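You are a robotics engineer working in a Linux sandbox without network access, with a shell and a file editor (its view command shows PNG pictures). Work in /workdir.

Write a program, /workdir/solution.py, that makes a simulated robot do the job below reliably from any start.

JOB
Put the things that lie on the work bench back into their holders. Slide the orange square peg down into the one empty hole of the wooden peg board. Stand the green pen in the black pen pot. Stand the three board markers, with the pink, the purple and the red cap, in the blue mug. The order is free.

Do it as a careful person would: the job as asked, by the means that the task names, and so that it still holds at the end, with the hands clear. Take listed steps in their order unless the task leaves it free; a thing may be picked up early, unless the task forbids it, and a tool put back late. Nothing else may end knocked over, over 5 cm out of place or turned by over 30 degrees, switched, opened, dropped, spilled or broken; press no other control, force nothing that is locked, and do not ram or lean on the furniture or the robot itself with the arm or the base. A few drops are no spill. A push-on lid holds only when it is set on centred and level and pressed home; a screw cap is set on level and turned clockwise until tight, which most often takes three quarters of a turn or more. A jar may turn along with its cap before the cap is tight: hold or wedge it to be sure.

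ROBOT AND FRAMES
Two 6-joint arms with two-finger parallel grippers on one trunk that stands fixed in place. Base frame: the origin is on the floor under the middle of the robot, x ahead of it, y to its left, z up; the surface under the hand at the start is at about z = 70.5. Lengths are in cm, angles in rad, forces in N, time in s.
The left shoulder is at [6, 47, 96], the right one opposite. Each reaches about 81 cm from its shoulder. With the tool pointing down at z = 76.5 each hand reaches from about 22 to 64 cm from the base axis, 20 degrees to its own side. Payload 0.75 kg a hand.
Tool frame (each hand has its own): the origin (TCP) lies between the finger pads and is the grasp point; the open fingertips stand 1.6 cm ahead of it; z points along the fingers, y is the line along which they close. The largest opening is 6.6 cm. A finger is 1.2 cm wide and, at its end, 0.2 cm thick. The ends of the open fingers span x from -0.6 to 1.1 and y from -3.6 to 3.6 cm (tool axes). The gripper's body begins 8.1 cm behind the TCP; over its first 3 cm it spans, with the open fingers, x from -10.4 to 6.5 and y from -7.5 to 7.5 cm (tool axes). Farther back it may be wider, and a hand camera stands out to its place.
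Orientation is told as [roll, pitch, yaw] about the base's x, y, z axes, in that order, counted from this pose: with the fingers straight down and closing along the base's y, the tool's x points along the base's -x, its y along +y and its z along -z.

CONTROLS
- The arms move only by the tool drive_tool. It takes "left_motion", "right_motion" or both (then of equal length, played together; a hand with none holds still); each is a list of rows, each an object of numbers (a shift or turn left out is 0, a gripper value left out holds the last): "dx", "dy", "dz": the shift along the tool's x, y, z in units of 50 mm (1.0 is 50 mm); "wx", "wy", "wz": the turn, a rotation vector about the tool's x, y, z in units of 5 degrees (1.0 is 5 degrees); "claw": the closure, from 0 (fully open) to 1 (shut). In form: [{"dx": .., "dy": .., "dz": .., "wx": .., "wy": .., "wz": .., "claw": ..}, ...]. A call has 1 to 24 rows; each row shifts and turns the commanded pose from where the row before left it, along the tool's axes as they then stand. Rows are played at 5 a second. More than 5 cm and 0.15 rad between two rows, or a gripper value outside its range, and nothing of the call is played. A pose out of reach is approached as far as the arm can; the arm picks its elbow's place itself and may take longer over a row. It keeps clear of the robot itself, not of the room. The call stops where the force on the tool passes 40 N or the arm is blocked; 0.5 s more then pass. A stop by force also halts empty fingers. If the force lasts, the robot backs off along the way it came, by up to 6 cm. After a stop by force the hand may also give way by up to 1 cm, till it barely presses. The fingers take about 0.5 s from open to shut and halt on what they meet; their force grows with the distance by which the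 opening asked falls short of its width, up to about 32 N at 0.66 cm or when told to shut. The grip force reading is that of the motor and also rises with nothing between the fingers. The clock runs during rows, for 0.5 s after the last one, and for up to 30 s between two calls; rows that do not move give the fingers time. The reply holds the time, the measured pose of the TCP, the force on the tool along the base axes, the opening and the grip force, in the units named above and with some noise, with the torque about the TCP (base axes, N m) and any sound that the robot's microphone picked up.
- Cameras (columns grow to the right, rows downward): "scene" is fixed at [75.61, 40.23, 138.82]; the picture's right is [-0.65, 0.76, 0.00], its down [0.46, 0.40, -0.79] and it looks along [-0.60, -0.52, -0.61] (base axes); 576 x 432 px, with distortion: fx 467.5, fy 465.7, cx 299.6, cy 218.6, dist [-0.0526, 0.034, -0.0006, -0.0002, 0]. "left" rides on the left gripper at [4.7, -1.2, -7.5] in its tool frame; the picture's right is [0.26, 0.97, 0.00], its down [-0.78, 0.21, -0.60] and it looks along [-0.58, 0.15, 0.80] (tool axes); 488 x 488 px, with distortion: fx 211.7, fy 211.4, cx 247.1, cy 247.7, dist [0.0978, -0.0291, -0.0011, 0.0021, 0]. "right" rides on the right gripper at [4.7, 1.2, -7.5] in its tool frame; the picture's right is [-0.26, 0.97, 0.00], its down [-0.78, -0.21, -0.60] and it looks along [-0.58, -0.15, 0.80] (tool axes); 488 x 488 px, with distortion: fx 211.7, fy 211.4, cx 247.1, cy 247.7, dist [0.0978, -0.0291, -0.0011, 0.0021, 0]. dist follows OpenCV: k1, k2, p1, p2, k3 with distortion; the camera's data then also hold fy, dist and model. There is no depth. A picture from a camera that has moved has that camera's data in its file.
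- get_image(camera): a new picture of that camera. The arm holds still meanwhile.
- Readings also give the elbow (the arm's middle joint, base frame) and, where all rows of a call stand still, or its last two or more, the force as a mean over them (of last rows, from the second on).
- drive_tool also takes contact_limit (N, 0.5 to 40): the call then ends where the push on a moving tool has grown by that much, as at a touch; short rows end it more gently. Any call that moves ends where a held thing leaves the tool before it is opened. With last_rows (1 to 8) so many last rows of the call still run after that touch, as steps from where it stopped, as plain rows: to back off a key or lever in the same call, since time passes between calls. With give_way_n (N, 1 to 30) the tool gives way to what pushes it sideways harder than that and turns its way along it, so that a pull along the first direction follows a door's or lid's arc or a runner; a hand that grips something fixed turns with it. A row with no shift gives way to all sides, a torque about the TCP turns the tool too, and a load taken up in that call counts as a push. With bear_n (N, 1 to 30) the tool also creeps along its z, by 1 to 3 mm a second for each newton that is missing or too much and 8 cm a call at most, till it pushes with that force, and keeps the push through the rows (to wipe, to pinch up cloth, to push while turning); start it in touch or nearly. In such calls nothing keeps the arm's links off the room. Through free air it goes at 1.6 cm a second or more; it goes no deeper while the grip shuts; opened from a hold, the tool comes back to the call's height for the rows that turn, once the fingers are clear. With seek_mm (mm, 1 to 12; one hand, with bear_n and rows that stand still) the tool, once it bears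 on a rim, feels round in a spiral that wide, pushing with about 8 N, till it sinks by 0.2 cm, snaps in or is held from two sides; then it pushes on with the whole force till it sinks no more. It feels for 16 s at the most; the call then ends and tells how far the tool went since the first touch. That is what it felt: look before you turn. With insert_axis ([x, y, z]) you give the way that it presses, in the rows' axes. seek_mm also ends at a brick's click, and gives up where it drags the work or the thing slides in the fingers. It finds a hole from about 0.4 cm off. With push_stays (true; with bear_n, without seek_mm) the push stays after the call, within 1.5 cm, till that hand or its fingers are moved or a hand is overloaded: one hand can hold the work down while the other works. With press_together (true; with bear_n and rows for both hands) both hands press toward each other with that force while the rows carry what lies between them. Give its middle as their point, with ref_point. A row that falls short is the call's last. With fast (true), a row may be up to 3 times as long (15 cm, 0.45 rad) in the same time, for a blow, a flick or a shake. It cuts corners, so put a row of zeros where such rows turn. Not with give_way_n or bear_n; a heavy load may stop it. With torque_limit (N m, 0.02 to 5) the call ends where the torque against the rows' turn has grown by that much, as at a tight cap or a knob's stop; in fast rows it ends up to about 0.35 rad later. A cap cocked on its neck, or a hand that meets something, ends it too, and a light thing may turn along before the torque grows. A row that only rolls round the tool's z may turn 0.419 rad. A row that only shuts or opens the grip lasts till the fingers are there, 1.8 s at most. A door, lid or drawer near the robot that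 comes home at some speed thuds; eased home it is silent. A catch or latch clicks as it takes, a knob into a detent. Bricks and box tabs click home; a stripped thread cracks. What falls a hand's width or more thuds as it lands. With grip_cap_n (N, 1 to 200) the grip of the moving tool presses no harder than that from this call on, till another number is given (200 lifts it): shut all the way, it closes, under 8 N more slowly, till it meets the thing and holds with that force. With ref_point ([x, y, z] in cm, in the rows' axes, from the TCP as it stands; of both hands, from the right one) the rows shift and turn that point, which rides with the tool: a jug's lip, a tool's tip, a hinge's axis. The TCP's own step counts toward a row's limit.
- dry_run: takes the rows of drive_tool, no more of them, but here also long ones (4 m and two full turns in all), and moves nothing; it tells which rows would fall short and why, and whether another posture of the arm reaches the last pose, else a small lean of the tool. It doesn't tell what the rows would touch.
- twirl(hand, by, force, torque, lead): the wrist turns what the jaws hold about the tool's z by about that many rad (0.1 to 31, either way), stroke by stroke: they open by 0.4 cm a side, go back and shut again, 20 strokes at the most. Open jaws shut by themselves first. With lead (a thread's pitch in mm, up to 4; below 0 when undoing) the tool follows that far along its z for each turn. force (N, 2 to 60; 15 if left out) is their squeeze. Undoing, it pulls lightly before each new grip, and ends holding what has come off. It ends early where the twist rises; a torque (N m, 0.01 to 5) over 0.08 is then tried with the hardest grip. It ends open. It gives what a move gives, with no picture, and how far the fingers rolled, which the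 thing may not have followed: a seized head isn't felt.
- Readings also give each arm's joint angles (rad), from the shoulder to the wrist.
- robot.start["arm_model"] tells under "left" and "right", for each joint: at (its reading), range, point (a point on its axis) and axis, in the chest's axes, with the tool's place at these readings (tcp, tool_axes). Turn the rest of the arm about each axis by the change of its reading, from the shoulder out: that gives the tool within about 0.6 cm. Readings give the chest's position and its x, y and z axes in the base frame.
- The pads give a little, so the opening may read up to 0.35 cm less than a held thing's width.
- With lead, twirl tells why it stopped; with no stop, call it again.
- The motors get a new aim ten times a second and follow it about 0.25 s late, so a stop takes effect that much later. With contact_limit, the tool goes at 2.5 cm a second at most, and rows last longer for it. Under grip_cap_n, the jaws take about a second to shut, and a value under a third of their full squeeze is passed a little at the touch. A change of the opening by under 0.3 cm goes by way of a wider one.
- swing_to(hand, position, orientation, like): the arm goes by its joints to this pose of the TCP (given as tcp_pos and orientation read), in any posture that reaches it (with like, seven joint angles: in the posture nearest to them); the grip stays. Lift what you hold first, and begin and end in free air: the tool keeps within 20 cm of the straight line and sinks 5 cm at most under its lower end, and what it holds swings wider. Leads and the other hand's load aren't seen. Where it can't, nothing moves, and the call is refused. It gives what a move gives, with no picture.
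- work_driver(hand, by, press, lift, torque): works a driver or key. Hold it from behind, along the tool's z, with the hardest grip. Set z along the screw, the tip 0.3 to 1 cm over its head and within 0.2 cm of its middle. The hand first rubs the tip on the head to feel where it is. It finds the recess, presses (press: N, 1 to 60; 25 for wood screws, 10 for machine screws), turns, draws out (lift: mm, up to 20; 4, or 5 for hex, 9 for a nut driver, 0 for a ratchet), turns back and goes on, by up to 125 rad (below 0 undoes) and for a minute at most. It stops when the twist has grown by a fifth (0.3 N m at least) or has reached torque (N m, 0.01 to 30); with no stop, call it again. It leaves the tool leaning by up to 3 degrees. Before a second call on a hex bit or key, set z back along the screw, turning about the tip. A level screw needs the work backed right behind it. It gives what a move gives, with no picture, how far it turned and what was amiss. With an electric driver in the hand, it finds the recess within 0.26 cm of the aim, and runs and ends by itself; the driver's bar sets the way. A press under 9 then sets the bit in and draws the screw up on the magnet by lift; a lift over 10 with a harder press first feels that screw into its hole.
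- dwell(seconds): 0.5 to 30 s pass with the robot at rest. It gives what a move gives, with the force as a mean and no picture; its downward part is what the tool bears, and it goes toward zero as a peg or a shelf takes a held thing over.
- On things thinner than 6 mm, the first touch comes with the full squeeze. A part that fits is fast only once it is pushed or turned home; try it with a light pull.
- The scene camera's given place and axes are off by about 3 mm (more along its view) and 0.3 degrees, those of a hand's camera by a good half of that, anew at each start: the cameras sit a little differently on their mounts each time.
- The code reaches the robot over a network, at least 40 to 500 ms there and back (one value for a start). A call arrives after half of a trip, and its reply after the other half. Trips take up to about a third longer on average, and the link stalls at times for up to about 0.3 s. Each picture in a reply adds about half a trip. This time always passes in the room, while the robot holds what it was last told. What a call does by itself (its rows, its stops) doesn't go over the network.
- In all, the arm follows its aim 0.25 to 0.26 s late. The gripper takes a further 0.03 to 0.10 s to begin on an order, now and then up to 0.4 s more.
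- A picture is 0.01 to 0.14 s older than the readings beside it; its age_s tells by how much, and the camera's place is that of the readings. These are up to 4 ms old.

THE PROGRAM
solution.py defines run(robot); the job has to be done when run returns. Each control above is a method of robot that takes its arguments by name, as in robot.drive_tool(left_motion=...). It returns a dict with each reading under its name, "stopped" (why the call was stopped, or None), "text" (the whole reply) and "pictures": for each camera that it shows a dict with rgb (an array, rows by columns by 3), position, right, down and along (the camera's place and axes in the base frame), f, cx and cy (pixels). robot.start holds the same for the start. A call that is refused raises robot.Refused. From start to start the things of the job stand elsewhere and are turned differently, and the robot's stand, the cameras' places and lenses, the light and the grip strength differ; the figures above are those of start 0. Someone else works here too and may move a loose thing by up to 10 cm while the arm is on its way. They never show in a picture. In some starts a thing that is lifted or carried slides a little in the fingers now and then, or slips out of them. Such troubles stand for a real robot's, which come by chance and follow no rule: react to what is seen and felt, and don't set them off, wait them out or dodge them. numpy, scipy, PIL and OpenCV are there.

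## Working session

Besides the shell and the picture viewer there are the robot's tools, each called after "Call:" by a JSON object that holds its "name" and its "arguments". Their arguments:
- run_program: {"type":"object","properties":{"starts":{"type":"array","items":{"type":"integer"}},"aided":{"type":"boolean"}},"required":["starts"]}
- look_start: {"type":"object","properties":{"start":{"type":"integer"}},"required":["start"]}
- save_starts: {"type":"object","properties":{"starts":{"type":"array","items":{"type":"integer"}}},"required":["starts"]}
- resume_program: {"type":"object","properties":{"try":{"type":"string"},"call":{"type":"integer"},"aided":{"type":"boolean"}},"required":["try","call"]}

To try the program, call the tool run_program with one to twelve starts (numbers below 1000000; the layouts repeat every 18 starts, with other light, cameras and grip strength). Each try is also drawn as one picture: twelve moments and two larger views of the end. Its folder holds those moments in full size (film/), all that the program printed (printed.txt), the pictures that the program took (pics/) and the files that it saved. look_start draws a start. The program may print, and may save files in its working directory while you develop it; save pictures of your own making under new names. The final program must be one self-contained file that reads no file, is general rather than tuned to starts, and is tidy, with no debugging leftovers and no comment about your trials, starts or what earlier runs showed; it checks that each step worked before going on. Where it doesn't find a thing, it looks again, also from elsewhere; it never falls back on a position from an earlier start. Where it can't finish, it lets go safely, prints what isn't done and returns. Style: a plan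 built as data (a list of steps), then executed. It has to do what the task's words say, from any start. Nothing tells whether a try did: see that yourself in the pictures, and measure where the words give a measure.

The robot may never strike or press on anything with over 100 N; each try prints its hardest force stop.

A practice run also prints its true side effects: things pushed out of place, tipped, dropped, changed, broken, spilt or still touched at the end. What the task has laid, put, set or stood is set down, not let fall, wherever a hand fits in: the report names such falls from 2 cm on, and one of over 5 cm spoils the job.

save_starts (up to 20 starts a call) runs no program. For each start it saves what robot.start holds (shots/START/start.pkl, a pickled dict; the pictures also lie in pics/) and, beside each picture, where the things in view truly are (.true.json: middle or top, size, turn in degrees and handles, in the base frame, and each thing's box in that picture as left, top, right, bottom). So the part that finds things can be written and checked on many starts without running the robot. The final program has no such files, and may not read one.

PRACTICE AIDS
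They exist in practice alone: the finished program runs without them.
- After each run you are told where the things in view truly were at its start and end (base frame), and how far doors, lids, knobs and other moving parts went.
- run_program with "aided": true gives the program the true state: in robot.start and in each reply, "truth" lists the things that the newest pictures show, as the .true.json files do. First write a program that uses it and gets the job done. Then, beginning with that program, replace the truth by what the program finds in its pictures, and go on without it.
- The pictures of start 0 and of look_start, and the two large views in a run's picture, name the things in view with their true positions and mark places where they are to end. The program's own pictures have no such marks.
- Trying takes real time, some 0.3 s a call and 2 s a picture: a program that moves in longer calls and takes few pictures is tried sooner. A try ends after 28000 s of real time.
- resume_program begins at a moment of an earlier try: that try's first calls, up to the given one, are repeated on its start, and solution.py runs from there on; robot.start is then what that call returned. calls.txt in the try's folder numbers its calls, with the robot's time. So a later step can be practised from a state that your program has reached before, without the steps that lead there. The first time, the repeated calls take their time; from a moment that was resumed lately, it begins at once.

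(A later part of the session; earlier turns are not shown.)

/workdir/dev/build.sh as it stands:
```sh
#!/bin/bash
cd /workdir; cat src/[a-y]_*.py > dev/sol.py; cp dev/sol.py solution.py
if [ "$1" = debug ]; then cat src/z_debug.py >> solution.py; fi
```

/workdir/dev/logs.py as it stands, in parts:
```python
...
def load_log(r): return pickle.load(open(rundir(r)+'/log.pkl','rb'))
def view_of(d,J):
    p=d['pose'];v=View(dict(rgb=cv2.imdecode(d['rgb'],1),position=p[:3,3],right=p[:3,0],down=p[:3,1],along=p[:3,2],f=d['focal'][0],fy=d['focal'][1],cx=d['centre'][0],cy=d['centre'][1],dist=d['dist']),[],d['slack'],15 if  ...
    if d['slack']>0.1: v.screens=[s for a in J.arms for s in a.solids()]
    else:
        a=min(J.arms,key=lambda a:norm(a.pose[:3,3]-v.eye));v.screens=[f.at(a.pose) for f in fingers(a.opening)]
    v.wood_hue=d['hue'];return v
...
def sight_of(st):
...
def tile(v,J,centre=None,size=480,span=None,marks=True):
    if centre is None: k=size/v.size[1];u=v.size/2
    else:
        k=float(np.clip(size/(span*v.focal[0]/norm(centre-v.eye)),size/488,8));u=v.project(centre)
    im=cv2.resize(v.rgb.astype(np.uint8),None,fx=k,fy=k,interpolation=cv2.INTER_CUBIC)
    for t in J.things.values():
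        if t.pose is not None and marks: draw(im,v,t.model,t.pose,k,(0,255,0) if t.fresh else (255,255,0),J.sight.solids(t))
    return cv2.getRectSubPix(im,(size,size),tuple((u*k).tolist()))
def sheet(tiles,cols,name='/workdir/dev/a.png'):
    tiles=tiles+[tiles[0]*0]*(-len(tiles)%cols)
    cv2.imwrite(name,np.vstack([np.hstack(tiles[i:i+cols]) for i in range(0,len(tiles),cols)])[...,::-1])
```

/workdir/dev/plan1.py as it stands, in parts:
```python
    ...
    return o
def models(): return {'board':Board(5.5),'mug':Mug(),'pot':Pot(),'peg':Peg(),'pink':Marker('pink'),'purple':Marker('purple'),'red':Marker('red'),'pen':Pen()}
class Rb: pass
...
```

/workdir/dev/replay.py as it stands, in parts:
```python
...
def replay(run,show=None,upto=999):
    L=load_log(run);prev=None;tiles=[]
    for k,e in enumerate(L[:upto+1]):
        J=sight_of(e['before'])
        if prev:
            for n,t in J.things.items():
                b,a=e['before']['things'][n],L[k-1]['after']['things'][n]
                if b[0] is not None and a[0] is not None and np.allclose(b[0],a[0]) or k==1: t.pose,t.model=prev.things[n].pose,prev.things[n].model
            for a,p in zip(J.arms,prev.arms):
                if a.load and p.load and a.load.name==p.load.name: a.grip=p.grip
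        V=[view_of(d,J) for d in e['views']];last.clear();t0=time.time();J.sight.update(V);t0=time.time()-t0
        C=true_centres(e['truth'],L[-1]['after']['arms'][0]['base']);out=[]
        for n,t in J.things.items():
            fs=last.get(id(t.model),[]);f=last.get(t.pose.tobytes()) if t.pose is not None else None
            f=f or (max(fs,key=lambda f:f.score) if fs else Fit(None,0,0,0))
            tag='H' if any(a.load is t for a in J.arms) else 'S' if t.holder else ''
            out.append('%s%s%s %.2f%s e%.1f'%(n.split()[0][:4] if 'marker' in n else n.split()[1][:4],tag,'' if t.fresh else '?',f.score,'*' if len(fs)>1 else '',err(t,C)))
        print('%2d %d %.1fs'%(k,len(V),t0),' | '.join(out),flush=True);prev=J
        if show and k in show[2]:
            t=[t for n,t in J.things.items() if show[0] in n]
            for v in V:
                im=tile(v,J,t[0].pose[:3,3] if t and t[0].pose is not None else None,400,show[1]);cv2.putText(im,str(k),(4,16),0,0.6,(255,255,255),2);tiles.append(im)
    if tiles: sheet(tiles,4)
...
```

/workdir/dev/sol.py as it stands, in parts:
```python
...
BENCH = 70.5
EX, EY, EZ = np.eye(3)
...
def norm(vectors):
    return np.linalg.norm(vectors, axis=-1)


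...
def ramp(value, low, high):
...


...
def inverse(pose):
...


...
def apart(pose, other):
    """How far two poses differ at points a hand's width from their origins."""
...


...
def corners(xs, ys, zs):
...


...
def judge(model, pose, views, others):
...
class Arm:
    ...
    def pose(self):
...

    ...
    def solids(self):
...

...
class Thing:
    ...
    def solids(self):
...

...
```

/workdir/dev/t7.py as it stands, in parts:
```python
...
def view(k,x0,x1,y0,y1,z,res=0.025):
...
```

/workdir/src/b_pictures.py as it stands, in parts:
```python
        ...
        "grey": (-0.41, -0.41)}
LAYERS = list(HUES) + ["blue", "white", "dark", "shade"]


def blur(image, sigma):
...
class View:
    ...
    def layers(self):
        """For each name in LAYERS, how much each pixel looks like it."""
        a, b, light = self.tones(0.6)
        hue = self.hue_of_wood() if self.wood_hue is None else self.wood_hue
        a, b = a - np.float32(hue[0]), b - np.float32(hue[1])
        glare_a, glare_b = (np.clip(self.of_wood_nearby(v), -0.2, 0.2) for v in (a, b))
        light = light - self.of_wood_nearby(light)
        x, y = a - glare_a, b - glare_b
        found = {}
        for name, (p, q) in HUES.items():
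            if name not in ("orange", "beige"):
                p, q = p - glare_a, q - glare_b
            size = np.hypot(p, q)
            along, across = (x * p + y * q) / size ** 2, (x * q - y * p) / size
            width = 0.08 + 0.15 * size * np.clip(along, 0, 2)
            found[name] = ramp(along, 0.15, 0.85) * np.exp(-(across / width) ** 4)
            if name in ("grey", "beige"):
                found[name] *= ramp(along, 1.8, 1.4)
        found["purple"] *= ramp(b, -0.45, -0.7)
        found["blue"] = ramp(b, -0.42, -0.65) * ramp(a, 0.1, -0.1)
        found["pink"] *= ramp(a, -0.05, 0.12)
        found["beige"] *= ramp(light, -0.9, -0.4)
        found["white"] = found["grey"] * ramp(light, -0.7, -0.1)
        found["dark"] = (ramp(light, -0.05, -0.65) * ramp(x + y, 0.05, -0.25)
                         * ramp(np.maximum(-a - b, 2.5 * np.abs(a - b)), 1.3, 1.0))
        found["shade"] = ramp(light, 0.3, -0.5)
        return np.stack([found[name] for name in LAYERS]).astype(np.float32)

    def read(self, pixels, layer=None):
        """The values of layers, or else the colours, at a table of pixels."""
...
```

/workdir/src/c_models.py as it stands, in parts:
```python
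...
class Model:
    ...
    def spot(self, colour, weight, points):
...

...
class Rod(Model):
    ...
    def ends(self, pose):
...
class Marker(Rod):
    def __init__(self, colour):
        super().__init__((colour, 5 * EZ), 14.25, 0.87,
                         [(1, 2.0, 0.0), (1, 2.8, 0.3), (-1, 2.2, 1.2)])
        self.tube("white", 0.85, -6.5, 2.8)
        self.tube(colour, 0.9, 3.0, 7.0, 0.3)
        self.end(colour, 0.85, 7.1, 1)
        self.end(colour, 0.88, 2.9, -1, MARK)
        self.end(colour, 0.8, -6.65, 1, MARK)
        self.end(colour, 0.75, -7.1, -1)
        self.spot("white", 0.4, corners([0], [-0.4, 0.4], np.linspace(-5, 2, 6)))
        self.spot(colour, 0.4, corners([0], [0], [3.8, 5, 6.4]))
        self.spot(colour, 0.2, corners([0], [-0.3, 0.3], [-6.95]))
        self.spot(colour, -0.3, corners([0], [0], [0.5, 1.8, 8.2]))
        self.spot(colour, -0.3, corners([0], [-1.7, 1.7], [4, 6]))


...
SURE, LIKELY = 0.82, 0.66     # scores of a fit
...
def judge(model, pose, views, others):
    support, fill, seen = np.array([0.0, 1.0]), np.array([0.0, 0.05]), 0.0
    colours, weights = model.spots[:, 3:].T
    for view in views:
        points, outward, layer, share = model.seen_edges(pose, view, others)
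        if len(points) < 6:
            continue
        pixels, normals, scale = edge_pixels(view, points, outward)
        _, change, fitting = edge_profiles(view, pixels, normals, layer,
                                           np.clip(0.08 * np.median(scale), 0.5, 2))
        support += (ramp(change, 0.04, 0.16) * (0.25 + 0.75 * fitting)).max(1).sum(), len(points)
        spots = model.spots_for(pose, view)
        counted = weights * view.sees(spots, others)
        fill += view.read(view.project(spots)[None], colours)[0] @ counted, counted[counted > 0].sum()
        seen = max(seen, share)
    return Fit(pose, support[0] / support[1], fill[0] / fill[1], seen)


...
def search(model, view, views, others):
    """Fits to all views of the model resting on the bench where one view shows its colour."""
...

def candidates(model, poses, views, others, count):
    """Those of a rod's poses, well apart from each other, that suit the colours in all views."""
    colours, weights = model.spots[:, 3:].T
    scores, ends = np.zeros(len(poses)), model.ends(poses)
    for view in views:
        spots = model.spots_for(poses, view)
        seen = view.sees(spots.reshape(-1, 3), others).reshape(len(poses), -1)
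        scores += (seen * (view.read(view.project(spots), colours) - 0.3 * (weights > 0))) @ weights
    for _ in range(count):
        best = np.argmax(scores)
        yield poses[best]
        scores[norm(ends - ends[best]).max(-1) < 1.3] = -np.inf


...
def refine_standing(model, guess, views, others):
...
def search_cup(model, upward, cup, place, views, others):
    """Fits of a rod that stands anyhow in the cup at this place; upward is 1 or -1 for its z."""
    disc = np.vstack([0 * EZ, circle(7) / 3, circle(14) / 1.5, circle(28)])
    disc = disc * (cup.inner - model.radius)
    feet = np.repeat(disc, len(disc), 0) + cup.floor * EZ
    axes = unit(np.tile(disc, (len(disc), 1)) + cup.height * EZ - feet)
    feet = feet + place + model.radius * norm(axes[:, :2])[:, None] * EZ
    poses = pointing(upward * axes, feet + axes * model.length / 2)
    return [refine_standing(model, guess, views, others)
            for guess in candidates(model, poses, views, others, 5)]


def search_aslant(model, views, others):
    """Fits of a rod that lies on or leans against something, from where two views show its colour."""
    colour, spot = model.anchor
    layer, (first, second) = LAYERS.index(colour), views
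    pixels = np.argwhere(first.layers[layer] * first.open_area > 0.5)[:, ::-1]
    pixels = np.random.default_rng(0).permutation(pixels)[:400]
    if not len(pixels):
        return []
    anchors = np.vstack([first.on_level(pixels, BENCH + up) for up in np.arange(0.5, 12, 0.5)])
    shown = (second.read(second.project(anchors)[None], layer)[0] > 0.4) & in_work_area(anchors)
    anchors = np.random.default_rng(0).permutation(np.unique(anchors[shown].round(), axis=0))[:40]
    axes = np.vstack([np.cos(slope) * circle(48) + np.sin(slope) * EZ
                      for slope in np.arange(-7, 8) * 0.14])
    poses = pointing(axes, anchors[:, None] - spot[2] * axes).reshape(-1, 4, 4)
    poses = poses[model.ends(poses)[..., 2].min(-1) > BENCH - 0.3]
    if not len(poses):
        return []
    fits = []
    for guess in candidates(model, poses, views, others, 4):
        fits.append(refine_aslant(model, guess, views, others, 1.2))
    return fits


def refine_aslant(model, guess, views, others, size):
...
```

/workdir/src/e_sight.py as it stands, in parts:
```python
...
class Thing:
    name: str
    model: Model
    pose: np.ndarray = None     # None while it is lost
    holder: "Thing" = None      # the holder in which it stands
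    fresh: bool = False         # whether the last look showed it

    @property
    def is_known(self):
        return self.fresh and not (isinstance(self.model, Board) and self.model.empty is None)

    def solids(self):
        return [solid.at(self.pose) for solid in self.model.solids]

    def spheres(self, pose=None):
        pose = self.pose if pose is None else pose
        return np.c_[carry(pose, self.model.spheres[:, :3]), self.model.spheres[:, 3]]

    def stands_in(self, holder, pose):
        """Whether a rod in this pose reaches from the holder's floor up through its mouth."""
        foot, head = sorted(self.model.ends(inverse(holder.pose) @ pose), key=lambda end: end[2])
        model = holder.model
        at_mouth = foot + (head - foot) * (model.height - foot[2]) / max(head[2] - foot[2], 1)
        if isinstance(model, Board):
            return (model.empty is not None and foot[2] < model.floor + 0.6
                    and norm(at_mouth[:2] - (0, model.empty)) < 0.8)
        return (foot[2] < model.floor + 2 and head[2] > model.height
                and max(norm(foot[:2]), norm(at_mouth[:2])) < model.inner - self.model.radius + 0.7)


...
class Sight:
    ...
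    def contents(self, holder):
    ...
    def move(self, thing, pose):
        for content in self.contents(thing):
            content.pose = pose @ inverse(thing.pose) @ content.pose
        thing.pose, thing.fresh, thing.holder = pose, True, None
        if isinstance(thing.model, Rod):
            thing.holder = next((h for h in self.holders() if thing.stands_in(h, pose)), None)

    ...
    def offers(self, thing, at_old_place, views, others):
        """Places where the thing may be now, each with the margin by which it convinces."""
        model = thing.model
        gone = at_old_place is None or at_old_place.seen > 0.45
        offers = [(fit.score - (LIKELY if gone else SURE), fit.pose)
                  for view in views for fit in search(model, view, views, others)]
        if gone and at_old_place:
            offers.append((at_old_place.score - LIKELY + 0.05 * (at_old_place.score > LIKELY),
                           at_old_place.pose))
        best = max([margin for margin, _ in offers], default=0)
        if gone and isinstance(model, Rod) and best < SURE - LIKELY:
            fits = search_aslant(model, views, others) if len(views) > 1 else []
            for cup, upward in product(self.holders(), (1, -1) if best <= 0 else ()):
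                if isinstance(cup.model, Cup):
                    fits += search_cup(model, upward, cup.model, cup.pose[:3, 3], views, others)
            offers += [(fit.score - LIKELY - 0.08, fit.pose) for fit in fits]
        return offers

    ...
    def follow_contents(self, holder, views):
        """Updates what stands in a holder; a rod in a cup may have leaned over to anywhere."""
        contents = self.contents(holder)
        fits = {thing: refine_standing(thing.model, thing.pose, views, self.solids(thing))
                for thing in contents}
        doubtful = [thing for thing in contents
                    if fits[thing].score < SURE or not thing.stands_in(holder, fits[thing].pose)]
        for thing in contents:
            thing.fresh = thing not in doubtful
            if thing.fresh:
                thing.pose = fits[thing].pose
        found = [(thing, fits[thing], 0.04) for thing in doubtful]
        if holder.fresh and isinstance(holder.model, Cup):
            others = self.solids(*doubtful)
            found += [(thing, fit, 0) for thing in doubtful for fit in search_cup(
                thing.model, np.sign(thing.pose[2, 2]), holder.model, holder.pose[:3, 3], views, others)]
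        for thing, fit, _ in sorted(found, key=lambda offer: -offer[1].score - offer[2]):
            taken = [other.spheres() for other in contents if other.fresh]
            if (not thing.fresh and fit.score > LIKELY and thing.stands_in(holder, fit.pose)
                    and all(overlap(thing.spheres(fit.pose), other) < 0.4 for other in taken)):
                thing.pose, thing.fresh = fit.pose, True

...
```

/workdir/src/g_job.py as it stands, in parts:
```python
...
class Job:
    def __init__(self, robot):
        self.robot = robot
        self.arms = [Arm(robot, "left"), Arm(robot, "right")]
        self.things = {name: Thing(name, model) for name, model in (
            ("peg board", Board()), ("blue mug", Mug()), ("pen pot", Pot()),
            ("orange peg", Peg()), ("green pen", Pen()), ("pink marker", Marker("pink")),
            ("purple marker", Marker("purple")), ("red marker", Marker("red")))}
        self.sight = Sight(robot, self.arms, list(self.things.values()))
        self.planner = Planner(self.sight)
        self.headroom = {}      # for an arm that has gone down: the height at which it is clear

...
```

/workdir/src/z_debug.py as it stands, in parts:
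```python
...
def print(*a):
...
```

View /workdir/dev/b.png

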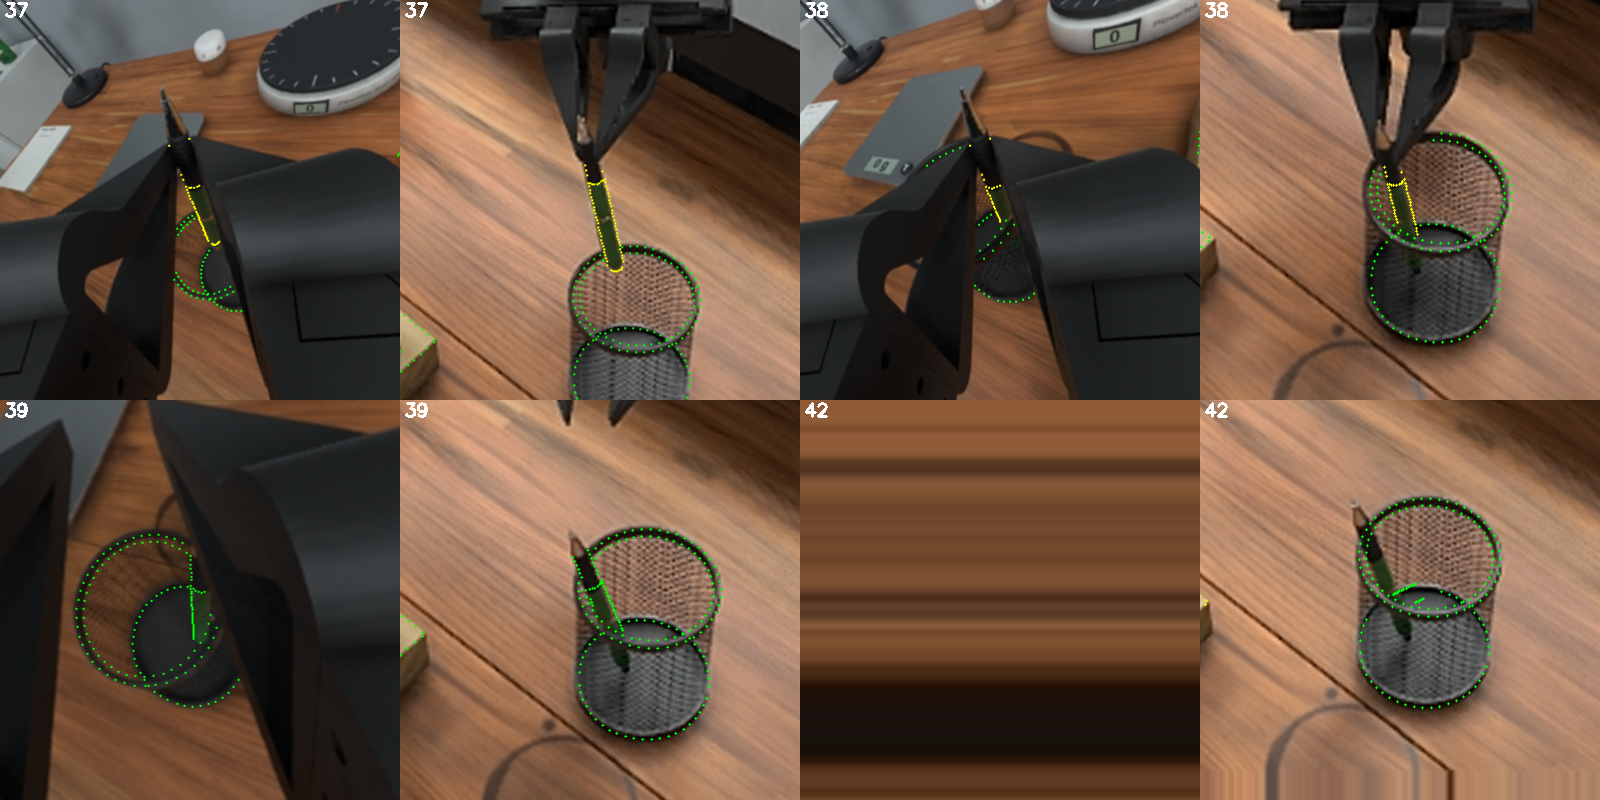

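View /workdir/dev/a.png

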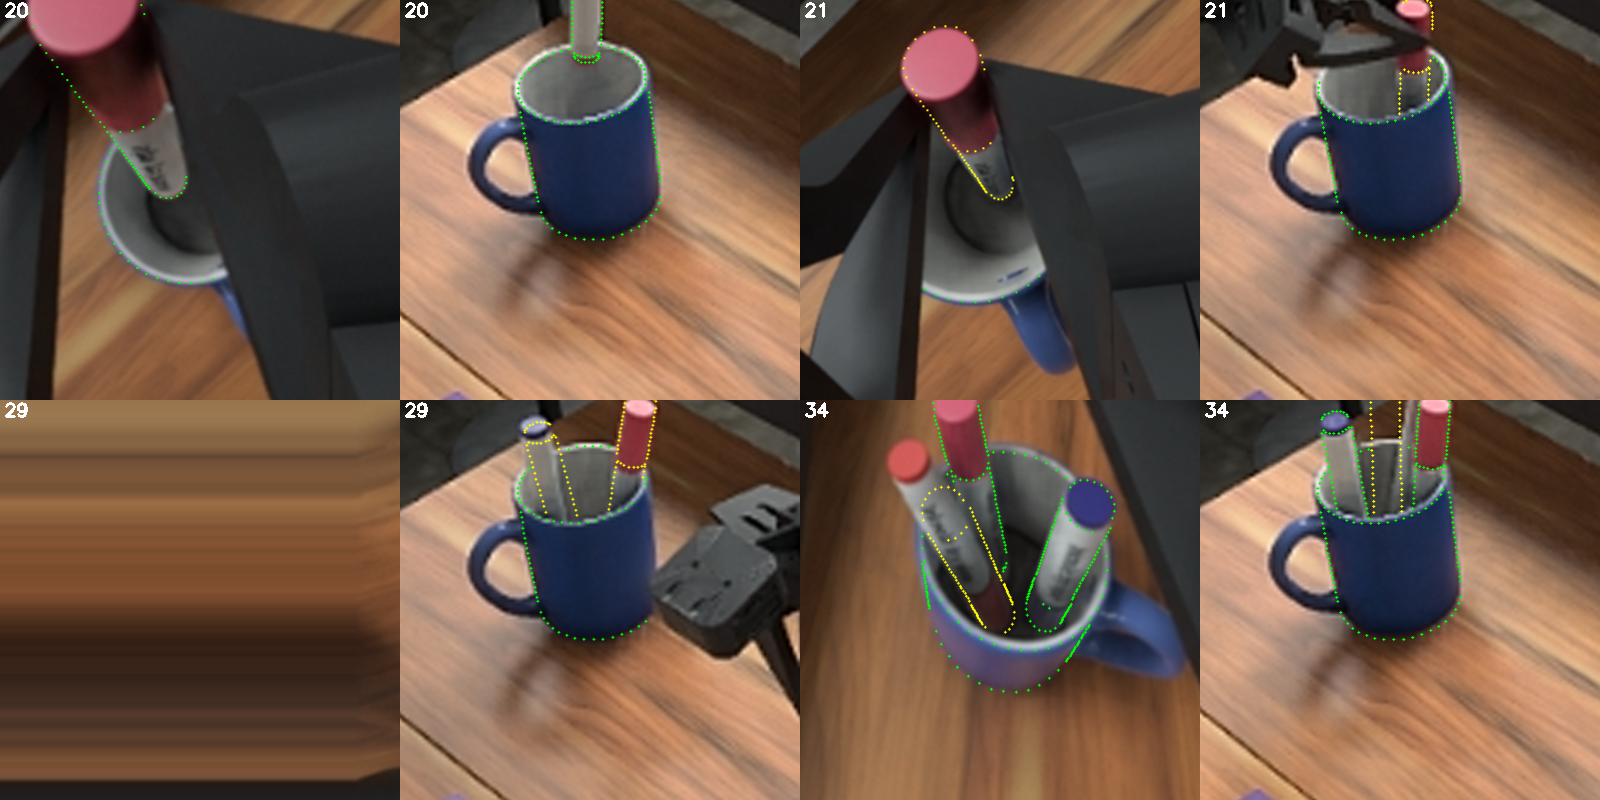

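```bash
cd /workdir && python - <<'EOF'
def sub(path, old, new, count=1):
    s=open(path).read()
    assert old in s, (path, old[:60])
    open(path,'w').write(s.replace(old,new,count))
c='src/c_models.py'
sub(c,'''        support += (ramp(change, 0.04, 0.16) * (0.25 + 0.75 * fitting)).max(1).sum(), len(points)
''','''        agreement = (ramp(change, 0.04, 0.16) * (0.25 + 0.75 * fitting)).max(1)
        # White before white and dark before dark tell nothing, either way.
        sides = view.read(pixels[:, None] + normals[:, None] * [[-2.5], [2.5]], layer[:, None])
        telling = 1 - 0.85 * np.isin(layer, COLOURLESS) * ramp(sides.min(1), 0.1, 0.5)
        support += agreement @ telling, telling.sum()
''')
sub('src/b_pictures.py','''"dark", "shade"]
''','''"dark", "shade"]
COLOURLESS = [LAYERS.index("white"), LAYERS.index("dark")]
''')
sub(c,'''def candidates(model, poses, views, others, count):
    """Those of a rod's poses, well apart from each other, that suit the colours in all views."""
    colours, weights = model.spots[:, 3:].T
''','''def candidates(model, poses, views, others, count):
    """Those of a rod's poses, well apart from each other, that suit the colours in all views."""
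    colours, weights = model.spots[:, 3:].T
    weights = weights * np.where(np.isin(colours, COLOURLESS), 0.35, 1)
''')
sub(c,'''        self.spot(colour, 0.2, corners([0], [-0.3, 0.3], [-6.95]))
''','''        self.spot(colour, 0.25, corners([0], [-0.4, 0, 0.4], [-7.05]))
        self.spot(colour, -0.15, corners([0], [-1.4, 1.4], [-7.05]))
''')
sub(c,'''    return [refine_standing(model, guess, views, others)
            for guess in candidates(model, poses, views, others, 5)]''','''    return [refine_standing(model, guess, views, others)
            for guess in candidates(model, poses, views, others, 6)]''')
sub(c,'''    fits = []
    for guess in candidates(model, poses, views, others, 4):
        fits.append(refine_aslant(model, guess, views, others, 1.2))
    return fits
''','''    fits = [refine_aslant(model, guess, views, others, 1.2)
            for guess in candidates(model, poses, views, others, 4)]
    return [fit for fit in fits if model.ends(fit.pose)[:, 2].max() > BENCH + model.radius + 1.2]
''')
e='src/e_sight.py'
sub(e,'''        for thing, fit, _ in sorted(found, key=lambda offer: -offer[1].score - offer[2]):''',
'''        found.sort(key=lambda offer: offer[1].score + 0.3 * offer[1].seen + offer[2], reverse=True)
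        for thing, fit, _ in found:''')
sub(e,'''        if gone and isinstance(model, Rod) and best < SURE - LIKELY:''','''        if gone and isinstance(model, Rod) and best < SURE - LIKELY - 0.04:''')
EOF
dev/build.sh; cd dev; cat > rs.sh <<'EOF'
#!/bin/bash
# compact replay of several runs
for r in "$@"; do echo $r; done | xargs -P2 -I{} sh -c 'python replay.py {} > r_{}.txt'
python - "$@" <<'PY'
import sys,re
for r in sys.argv[1:]:
    print('==',r);rows=[l.rstrip().split(' | ') for l in open('r_%s.txt'%r)];cols={}
    for i,row in enumerate(rows):
        for c in row:
            m=re.search(r'([a-z]+)([HS]?)(\??) (-?[\d.]+)(\*?) e(\S+)$',c);n,t,q,s,st,e=m.groups()
            if t or q or float(e)>0.9 or float(s)<0.8: cols.setdefault(n,[]).append('%d%s%s:%s/%s'%(i,t,q,s[2:] if s[0]=='0' else '99',e) if not(n=='peg' and t=='S' and not q) else '')
    print(' cpu %.0f'%sum(float(row[0].split()[2][:-1]) for row in rows))
    for n,v in cols.items(): print(' ',n,' '.join(x for x in v if x))
PY
EOF
chmod +x rs.sh; time ./rs.sh 007 008_start0 008_start2 008_start9
```

```text
== 007
 cpu 65
  pot 5?:49/0.4 6?:49/0.4 7?:60/0.4 8?:49/0.4 26?:88/0.4
  peg 5H:92/0.3 6H:94/0.2
  pink 10H:87/0.1 11H:76/0.1 12S:78/0.2 13S:90/0.3 14S:88/0.3 15S:89/0.4 16S:94/0.2 17S?:54/1.3 18S:82/1.1 19S:74/1.1 20S:68/1.1 21S:83/1.2 22S:75/1.0 23S:87/0.9 24S:87/0.9 25S:75/0.9 26S:72/0.8 27S:76/0.9
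  purp 15H:90/0.2 16H:86/0.2 17S:80/0.3 18S:85/0.5 19S:85/0.5 20S:80/0.5 21S:88/0.2 22S:76/0.3 23S:81/0.4 24S:83/0.4 25S:84/0.3 26S:68/0.3 27S:84/0.3
  pen 19:76/0.6 25H:72/0.2 26H:76/0.8 27S:75/2.8
  red 20H:87/0.2 21H:78/0.2 22S:77/0.6 23S:84/0.7 24S:82/0.7 25S:71/0.6 26S:70/0.6 27S:67/0.5
== 008_start0
 cpu 145
  peg 1:74/0.4 4:79/0.6 5H:97/1.0 6:98/2.0 7:98/2.2 8:98/2.3 9:99/2.3 10:99/2.3 11:99/2.3 12:99/2.3 13:99/2.3 14:99/2.3 15:98/2.3 16:94/2.2 17:98/2.2 18:92/2.1 19:96/2.0 20:97/1.9 21:91/1.8 22:98/1.8 23:97/1.8 45H:95/0.3 46H:85/0.3
  mug 5?:57/0.5 6?:57/0.5 7?:56/0.5 8?:00/0.5 9?:57/0.5 10?:57/0.5 11?:57/0.5 12?:57/0.5 13?:57/0.5 14?:57/0.5 15?:00/0.5 16?:00/0.5 17?:00/0.5
  pink 6?:00/0.8 7?:00/0.8 8?:00/0.8 9?:00/0.8 10?:00/0.8 11?:00/0.8 12?:00/0.8 13?:00/0.8 14?:00/0.8 15?:00/0.8 16?:00/0.8 17?:00/0.8 19:76/0.5 20H:69/0.1 21H?:64/0.1 22S:69/0.4 23S?:56/0.5 24S?:57/0.5 25S:67/0.3 26S?:63/0.2 27S:68/0.2 28S?:59/0.3 29S?:56/0.3 30S:67/0.3 31S?:66/0.3 32S?:80/0.3 33S:72/0.2 34S:66/1.0 35S?:57/1.2 36S:73/1.2 37S?:67/1.2 38S?:65/1.2 39S?:64/1.2 40S?:65/1.2 41S?:73/1.2 42S?:70/0.9 43S?:75/1.2 44S?:68/1.0 45S?:75/1.0 46S?:77/1.2 47S:67/1.6 48S:71/1.8
  red 13:79/0.5 19:72/0.7 30H:84/0.3 31H:88/0.3 32H:83/0.2 33H:77/0.2 34S?:67/1.7 35S:68/1.9 36S:67/1.9 37S:66/1.9 38S:68/1.9 39:90/11.9 40S:90/1.6 41S:90/1.6 42S:81/0.5 43S:83/2.0 44S:95/0.7 45S:76/0.6 46S:91/1.5 47S:85/1.1 48S:99/1.3
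  purp 15:79/0.5 16:79/0.5 17:77/0.5 25H:77/0.2 26H:80/0.2 27S:66/0.4 28S:73/0.9 29S?:61/0.9 30S:89/0.3 31S:68/0.3 32S:72/0.3 33S:86/0.5 34S:80/0.3 35S:86/0.3 36S?:62/0.3 37S?:58/0.4 38S?:61/0.3 39S?:59/0.4 40S:71/0.5 41S:71/0.5 42S:70/0.2 43S:66/1.8 44S:70/1.0 45S:68/1.6 46S:67/1.8 47S:71/1.0 48S:71/0.5
  boar 24:77/0.5 42?:85/0.6
  pen 37H?:54/0.6 38H?:60/0.7 39S:67/0.5 40S:89/2.5 41S:89/2.5 42S:87/2.5 43S:88/2.5 44S:78/2.4 45S:85/2.5 46S?:62/2.5 47S:78/2.4 48S:88/2.5
== 008_start2
 cpu 92
  peg 0:82/1.0 2:77/0.8 5H:89/1.0 6H:90/1.0 8S?:00/0.7
  purp 4?:39/0.6 5?:23/0.6 6?:29/0.6 7?:38/0.6 8?:00/0.6 15H:75/0.7 16H:80/0.7 17S:78/1.0 18S:77/1.2 19S:81/1.2 20S:83/1.2 21S:83/1.2 22S:83/1.2 23S:71/1.7 24S:94/1.3 25S:75/1.0 26S:85/0.9 27S:81/0.9 28S:87/0.8 29S:83/0.8 30S:87/0.8 31S:80/0.8 32S:80/0.8 33S:74/0.7
  pot 5:92/1.0 10:77/0.9 11:76/0.8 12:75/0.9 15:79/0.8 17:79/0.8 18:79/0.8 20:83/1.0
  pen 5?:00/0.8 6?:00/0.8 7?:00/0.8 8?:00/0.8 11:79/0.9 28H?:55/1.0 29H:73/0.8 30S:75/1.0 31S:74/1.3 32S:95/2.0 33S:92/1.7
  pink 5:78/0.7 7:78/0.7 8:73/0.8 10H:86/0.5 11H:90/0.6 12S:84/0.7 13S:81/0.7 14S:82/0.7 15S:71/0.7 16S:93/0.6 17S?:64/0.7 18S:84/0.7 19S:84/0.7 20S:85/0.7 21S:85/0.7 22S:85/0.7 23S:80/0.8 24S:92/0.8 25S:78/0.7 26S:87/0.7 27S:87/0.7 28S:93/0.7 29S:93/0.7 30S:93/0.7 31S:87/0.7 32S:88/0.7 33S:83/0.7
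  red 8?:00/0.5 20H:82/0.8 23H:73/0.7 24H:71/0.8 25S:70/1.3 26S:90/1.2 27S?:65/1.2 28S:70/2.3 29S:70/1.8 30S:71/2.2 31S?:65/2.3 32S?:64/2.3 33S?:67/2.2
== 008_start9
 cpu 53
  peg 1:69/0.1 5H:78/0.5 6H:84/1.0
  pen 4:94/1.0 28H:83/0.3 29H:75/0.6 30S:66/0.7 31S:69/0.6
  purp 4?:52/0.1 15H:89/0.3 18H:92/0.3 19H:90/0.3 20S:75/0.7 21S:82/0.7 22S:82/0.8 23S:82/1.4 24S:85/1.2 25S:78/0.6 26S:86/0.6 27S:84/0.6 28S:90/1.2 29S:90/1.2 30S:78/0.5 31S:81/0.5
  boar 6:79/0.2
  pink 10H:82/0.2 11H:72/0.2 12S:75/0.6 13S:87/0.7 14S:89/0.7 15S:88/0.8 16S:87/0.8 17S:90/0.8 18S:83/1.0 19S:82/0.4 20S:68/0.6 21S:87/0.7 22S:87/0.8 23S:84/0.6 24S:92/0.3 25S:90/0.2 26S:85/0.3 27S:85/0.3 28S:85/0.4 29S:85/0.4 30S:83/0.4 31S:86/0.5
  red 23H:86/0.2 24H:75/0.2 25S:74/0.6 26S:90/0.7 27S:90/0.8 28S:91/0.8 29S:92/0.8 30S:79/0.7 31S:91/0.7
real	3m24.069s
user	6m2.333s
sys	0m3.117s
```

```bash
cd /workdir/dev && cat > lay.py <<'EOF'
from logs import *
# lay.py RUN thing span look:view:layer,layer ...
L=load_log(sys.argv[1]);tiles=[]
for spec in sys.argv[4:]:
    k,vi,ls=spec.split(':');e=L[int(k)];J=sight_of(e['after']);t=[t for n,t in J.things.items() if sys.argv[2] in n][0]
    v=view_of(e['views'][int(vi)],J);Ls=v.layers;tiles.append(tile(v,J,t.pose[:3,3],320,float(sys.argv[3])))
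    f=judge(t.model,t.pose,[v],J.sight.solids(t));print(spec,'support %.2f fill %.2f seen %.2f'%(f.support,f.fill,f.seen))
    for l in ls.split(','):
        v.rgb=np.dstack([Ls[LAYERS.index(l)]*255]*3);im=tile(v,J,t.pose[:3,3],320,float(sys.argv[3]),False);cv2.putText(im,l,(4,16),0,0.6,(255,255,0),2);tiles.append(im)
sheet(tiles,5)
EOF
python lay.py 008_start0 pink 20 23:0:white,grey,pink,red 34:0:white,pink,red,purple 34:1:white,pink,red,purple 20:0:white,grey,pink,red
```

```text
23:0:white,grey,pink,red support 0.62 fill 0.16 seen 0.53
34:0:white,pink,red,purple support 0.80 fill 0.34 seen 0.71
34:1:white,pink,red,purple support 0.71 fill 0.16 seen 0.52
20:0:white,grey,pink,red support 0.66 fill 0.25 seen 0.66
```

View /workdir/dev/a.png

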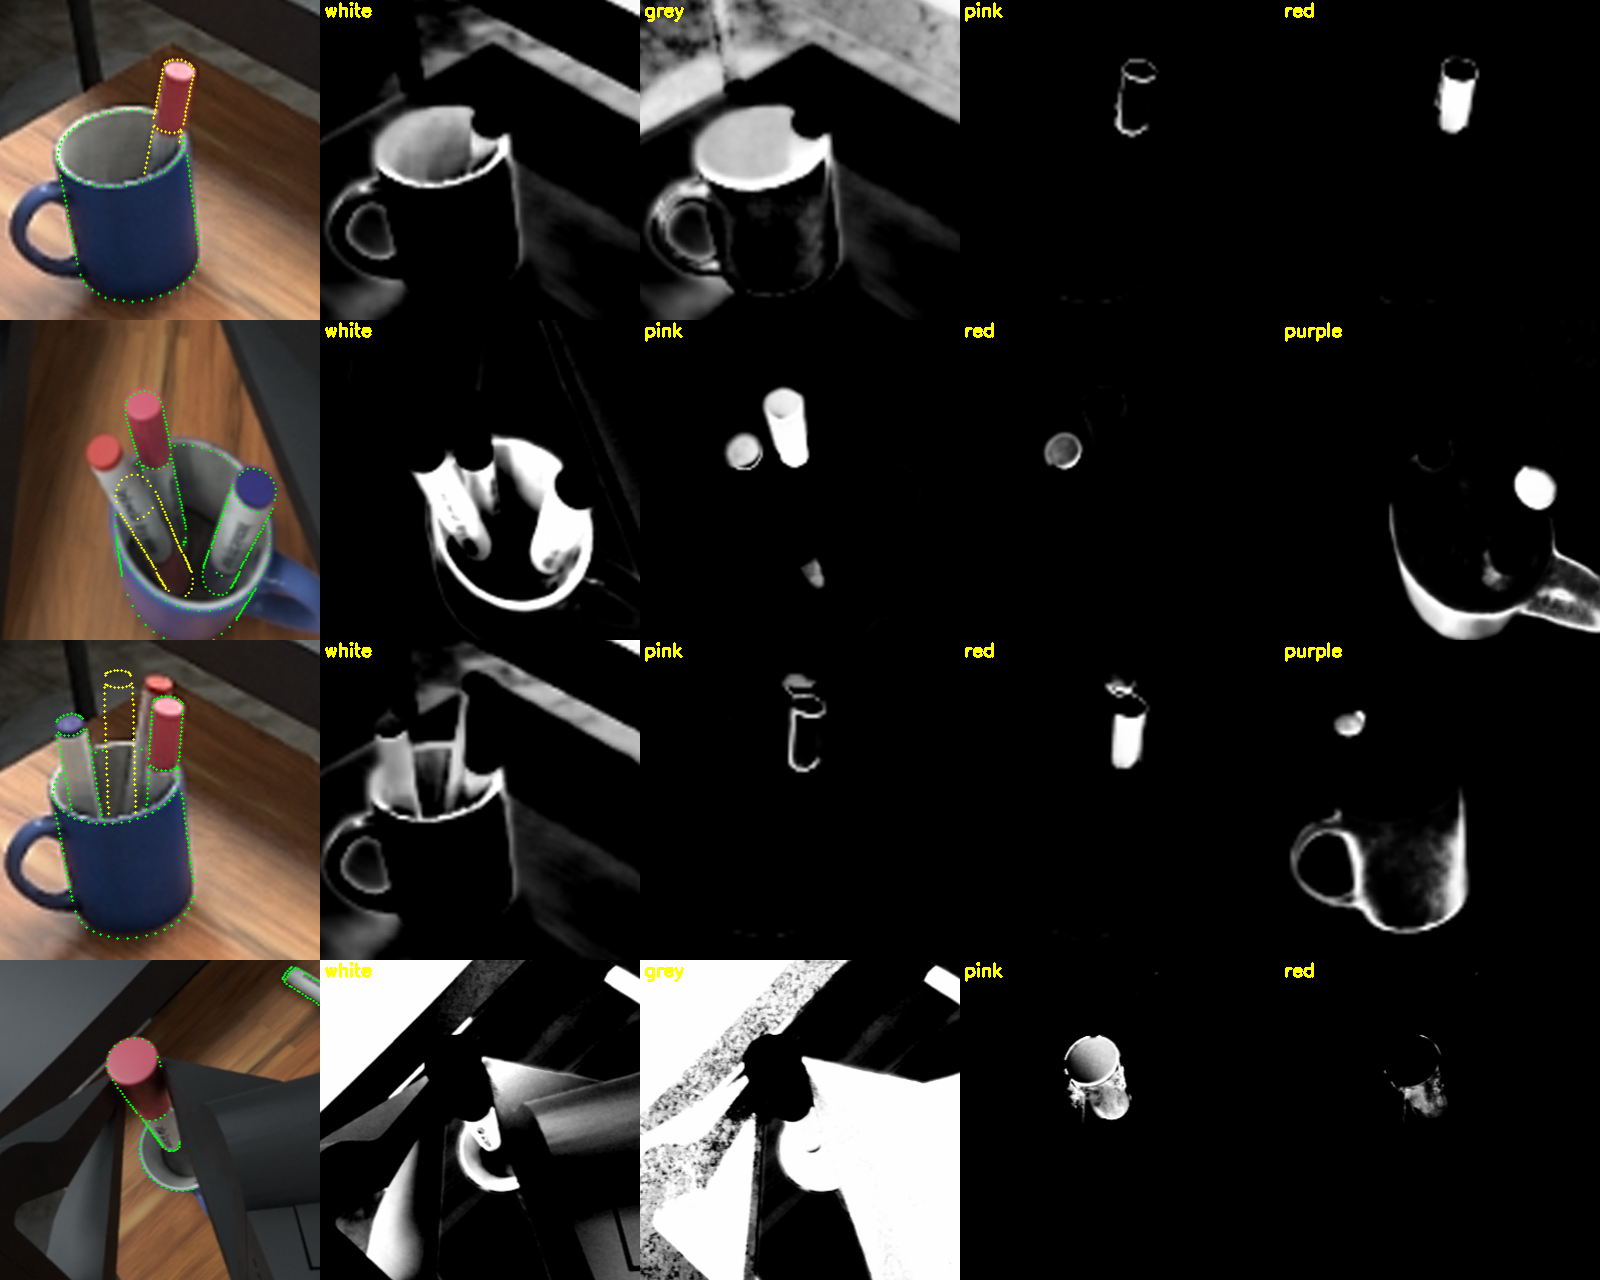

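```bash
cd /workdir && python - <<'EOF'
def sub(path, old, new, count=1):
    s=open(path).read()
    assert old in s, (path, old[:60])
    open(path,'w').write(s.replace(old,new,count))
b='src/b_pictures.py'
sub(b,'["blue", "white", "dark", "shade"]','["reddish", "blue", "white", "dark", "shade"]')
sub(b,'''        found["pink"] *= ramp(a, -0.05, 0.12)
''','''        found["reddish"] = ramp(x - y, 0.2, 0.6) * ramp(a, -0.2, 0.0)
''')
c='src/c_models.py'
sub(c,'''    def __init__(self, colour):
        super().__init__((colour, 5 * EZ)''','''    """Its cap lies toward its z. Light can make pink look red, so the tint counts for little."""

    def __init__(self, colour, tint):
        super().__init__((colour, 5 * EZ)''')
sub(c,'''        self.spot(colour, 0.4, corners([0], [0], [3.8, 5, 6.4]))
''','''        self.spot(colour, 0.32, corners([0], [0], [3.8, 5, 6.4]))
        self.spot(tint, 0.08, corners([0], [0], [4.4, 5.7]))
''')
sub('src/g_job.py','''("pink marker", Marker("pink")),
            ("purple marker", Marker("purple")), ("red marker", Marker("red")))}''','''("pink marker", Marker("reddish", "pink")),
            ("purple marker", Marker("purple", "purple")), ("red marker", Marker("reddish", "red")))}''')
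e='src/e_sight.py'
sub(e,'''        offers = [(fit.score - (LIKELY if gone else SURE), fit.pose)
                  for view in views for fit in search(model, view, views, others)]
''','''        offers = [(fit.score - (LIKELY if gone else SURE), fit.pose) for view in views
                  for fit in search(model, view, views, others) if fit.seen > (0.45 if gone else 0.7)]
''')
sub(e,'''            offers += [(fit.score - LIKELY - 0.08, fit.pose) for fit in fits]''','''            offers += [(fit.score - LIKELY - 0.08, fit.pose) for fit in fits if fit.seen > 0.4]''')
sub(e,'''        contents = self.contents(holder)
        fits =''','''        contents = self.contents(holder)
        if (all(thing.fresh for thing in contents)
                and all(norm((arm.pose - holder.pose)[:2, 3]) > 12 for arm in self.arms)):
            return
        fits =''')
sub(e,'''        for content in self.contents(thing):
            content.pose = pose @ inverse(thing.pose) @ content.pose
''','''        for content in self.contents(thing):
            content.pose = pose @ inverse(thing.pose) @ content.pose
            content.fresh &= bool(apart(pose, thing.pose) < 2)
''')
sub(e,'''    fresh: bool = False         # whether the last look showed it''','''    fresh: bool = False         # whether the last look for it showed it''')
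sub('dev/plan1.py',"Marker('pink')","Marker('reddish','pink')");sub('dev/plan1.py',"Marker('purple')","Marker('purple','purple')");sub('dev/plan1.py',"Marker('red')","Marker('reddish','red')")
sub('dev/replay.py',"t.pose,t.model=prev.things[n].pose,prev.things[n].model","t.pose,t.model,t.fresh=prev.things[n].pose,prev.things[n].model,prev.things[n].fresh")
sub('dev/rs.sh',"if t or q or float(e)>0.9 or float(s)<0.8:","if (t or q or float(e)>1.1 or float(s)<0.8) and float(s)!=0:")
EOF
dev/build.sh; cd dev; time ./rs.sh 007 008_start0 008_start2 008_start9; head -1 r_*.txt | cut -c1-200
```

```text
== 007
 cpu 38
  pot 5?:49/0.4 6?:49/0.4 7?:60/0.4 8?:49/0.4 26?:88/0.4
  peg 5H:92/0.3 6H:94/0.2
  pink 10H:91/0.2 11H:86/0.1 12S:89/0.2 13S:90/0.3 15S:89/0.4 16S:94/0.2 17S?:64/1.3 18S:75/0.9 20S:90/1.1 21S:92/1.0 22S:71/0.9 23S:89/1.8
  purp 15H:90/0.2 16H:86/0.2 17S:80/0.3 18S:81/0.5 20S:79/0.5 21S:91/1.1 22S:68/1.1 23S:72/1.2
  pen 19:76/0.6 25H:72/0.2 26H:76/0.8 27S:75/2.8
  red 20H:93/0.2 21H:83/0.2 22S:80/0.6 23S:77/1.0
== 008_start0
 cpu 92
  peg 1:74/0.4 4:79/0.6 5H:97/1.0 6:98/2.0 7:98/2.2 8:98/2.3 9:99/2.3 10:99/2.3 11:99/2.3 12:99/2.3 13:99/2.3 14:99/2.3 15:98/2.3 16:94/2.2 17:98/2.2 18:92/2.1 19:96/2.0 20:97/1.9 21:91/1.8 22:98/1.8 23:97/1.8 45H:95/0.3 46H:85/0.3
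  mug 5?:57/0.5 6?:57/0.5 7?:56/0.5 9?:57/0.5 10?:57/0.5 11?:57/0.5 12?:57/0.5 13?:57/0.5 14?:57/0.5
  purp 15:78/0.5 16:79/0.5 17:77/0.5 25H:78/0.2 26H:81/0.2 27S?:66/0.8 28S:73/0.9 30S:89/0.3 31S:68/0.3 32S:72/0.3 33S:86/0.5 34S:79/0.3 35S:86/0.3 36S?:62/0.3 37S?:57/0.3 38S?:61/0.3 39S?:57/0.4 40S:71/0.5 42S:75/0.2 43S:66/1.8
  pink 20H:71/0.1 21H?:65/0.1 22S:80/0.2 23S:87/0.2 25S:78/0.2 26S:78/0.7 27S:77/0.3 28S:86/0.2 30S:78/0.3 31S:75/0.3 32S:69/0.2 33S:93/0.2 34S:79/1.1 35S:80/1.1 36S:83/1.0 37S:83/0.9 38S:83/0.9 39S:83/0.9 40S:85/0.9 42S:85/1.0 43S:86/0.9
  boar 24:77/0.5 42?:85/0.6
  red 30H:91/0.3 31H:93/0.3 32H:91/0.2 33H:79/0.2 34S?:79/1.7 35S?:70/1.7 36S:67/1.1 37S:90/1.1 38S:89/1.1 39S:90/1.2 40S:92/1.3 42S:74/0.5 43S:88/0.5
  pen 37H?:54/0.6 38H?:60/0.7 39S:67/0.5
== 008_start2
 cpu 68
  peg 2:77/0.8 5H:89/1.0 6H:90/1.0
  purp 4?:39/0.6 5?:25/0.6 6?:29/0.6 7?:38/0.6 15H:75/0.7 16H:80/0.7 17S:79/1.0 18S:77/1.1 23S:87/1.6 24S:94/1.5 25S:72/1.1 26S:87/1.0 33S:73/0.8
  pink 8:75/0.8 10H:91/0.5 11H:93/0.6 12S:89/0.8 13S:84/0.8 15S:76/0.8 16S:93/0.6 17S:76/0.7 18S:87/0.7 23S:83/0.7 24S:94/0.7 25S:83/0.7 26S:89/0.7 33S:90/0.7
  pot 10:77/0.9 11:76/0.8 12:75/0.9 15:79/0.8 17:79/0.8 18:79/0.8
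  pen 11:79/0.9 28H?:55/1.0 29H:73/0.8 30S:75/1.0
  red 20H:92/0.8 23H:88/0.6 24H:82/0.7 25S:75/1.0 26S:91/1.1 33S:81/1.1
== 008_start9
 cpu 51
  peg 1:69/0.1 5H:78/0.5 6H:84/1.0
  purp 4?:52/0.1 15H:89/0.3 18H:92/0.3 19H:92/0.3 20S:75/0.7 21S:81/0.7 23S:82/1.4 24S:89/1.3 25S:79/0.5 26S:86/0.5
  boar 6:79/0.2
  pink 10H:92/0.2 11H:87/0.2 12S:87/0.5 13S:88/0.6 18S:88/1.1 19S:90/0.7 20S:77/0.5 21S:84/0.5 23S:85/0.6 24S:88/0.4 25S:92/0.3 26S:84/0.4
  red 23H:89/0.2 24H:84/0.2 25S:70/1.0 26S:95/1.1
  pen 28H:83/0.3 29H:75/0.6 30S:66/0.7
==> r_007.txt <==
 0 1 2.6s boar 0.97 enan | mug 0.91* e0.3 | pot 0.91* e0.3 | peg 1.00* e0.8 | pen 0.93* e0.4 | pink 0.95* e0.3 | purp 0.87* e0.2 | red 0.92* e0.3

==> r_008_start0.txt <==
 0 1 2.6s boar 0.85 enan | mug 0.99* e0.5 | pot 0.88* e0.4 | peg 0.85* e0.5 | pen 0.91* e0.8 | pink 0.91* e0.7 | purp 0.85* e0.5 | red 0.91* e0.5

==> r_008_start2.txt <==
 0 1 2.9s boar 0.94 enan | mug 0.89* e0.5 | pot 0.83* e0.9 | peg 0.82* e1.0 | pen 0.90* e0.7 | pink 0.89* e0.5 | purp 0.86* e0.6 | red 0.91* e0.5

==> r_008_start9.txt <==
 0 1 3.6s boar 0.98 enan | mug 0.97* e0.2 | pot 0.95* e0.3 | peg 0.97* e0.1 | pen 0.96* e0.8 | pink 0.94* e0.1 | purp 0.93* e0.0 | red 0.97* e0.3
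real	2m27.403s
user	4m15.773s
sys	0m3.296s
```

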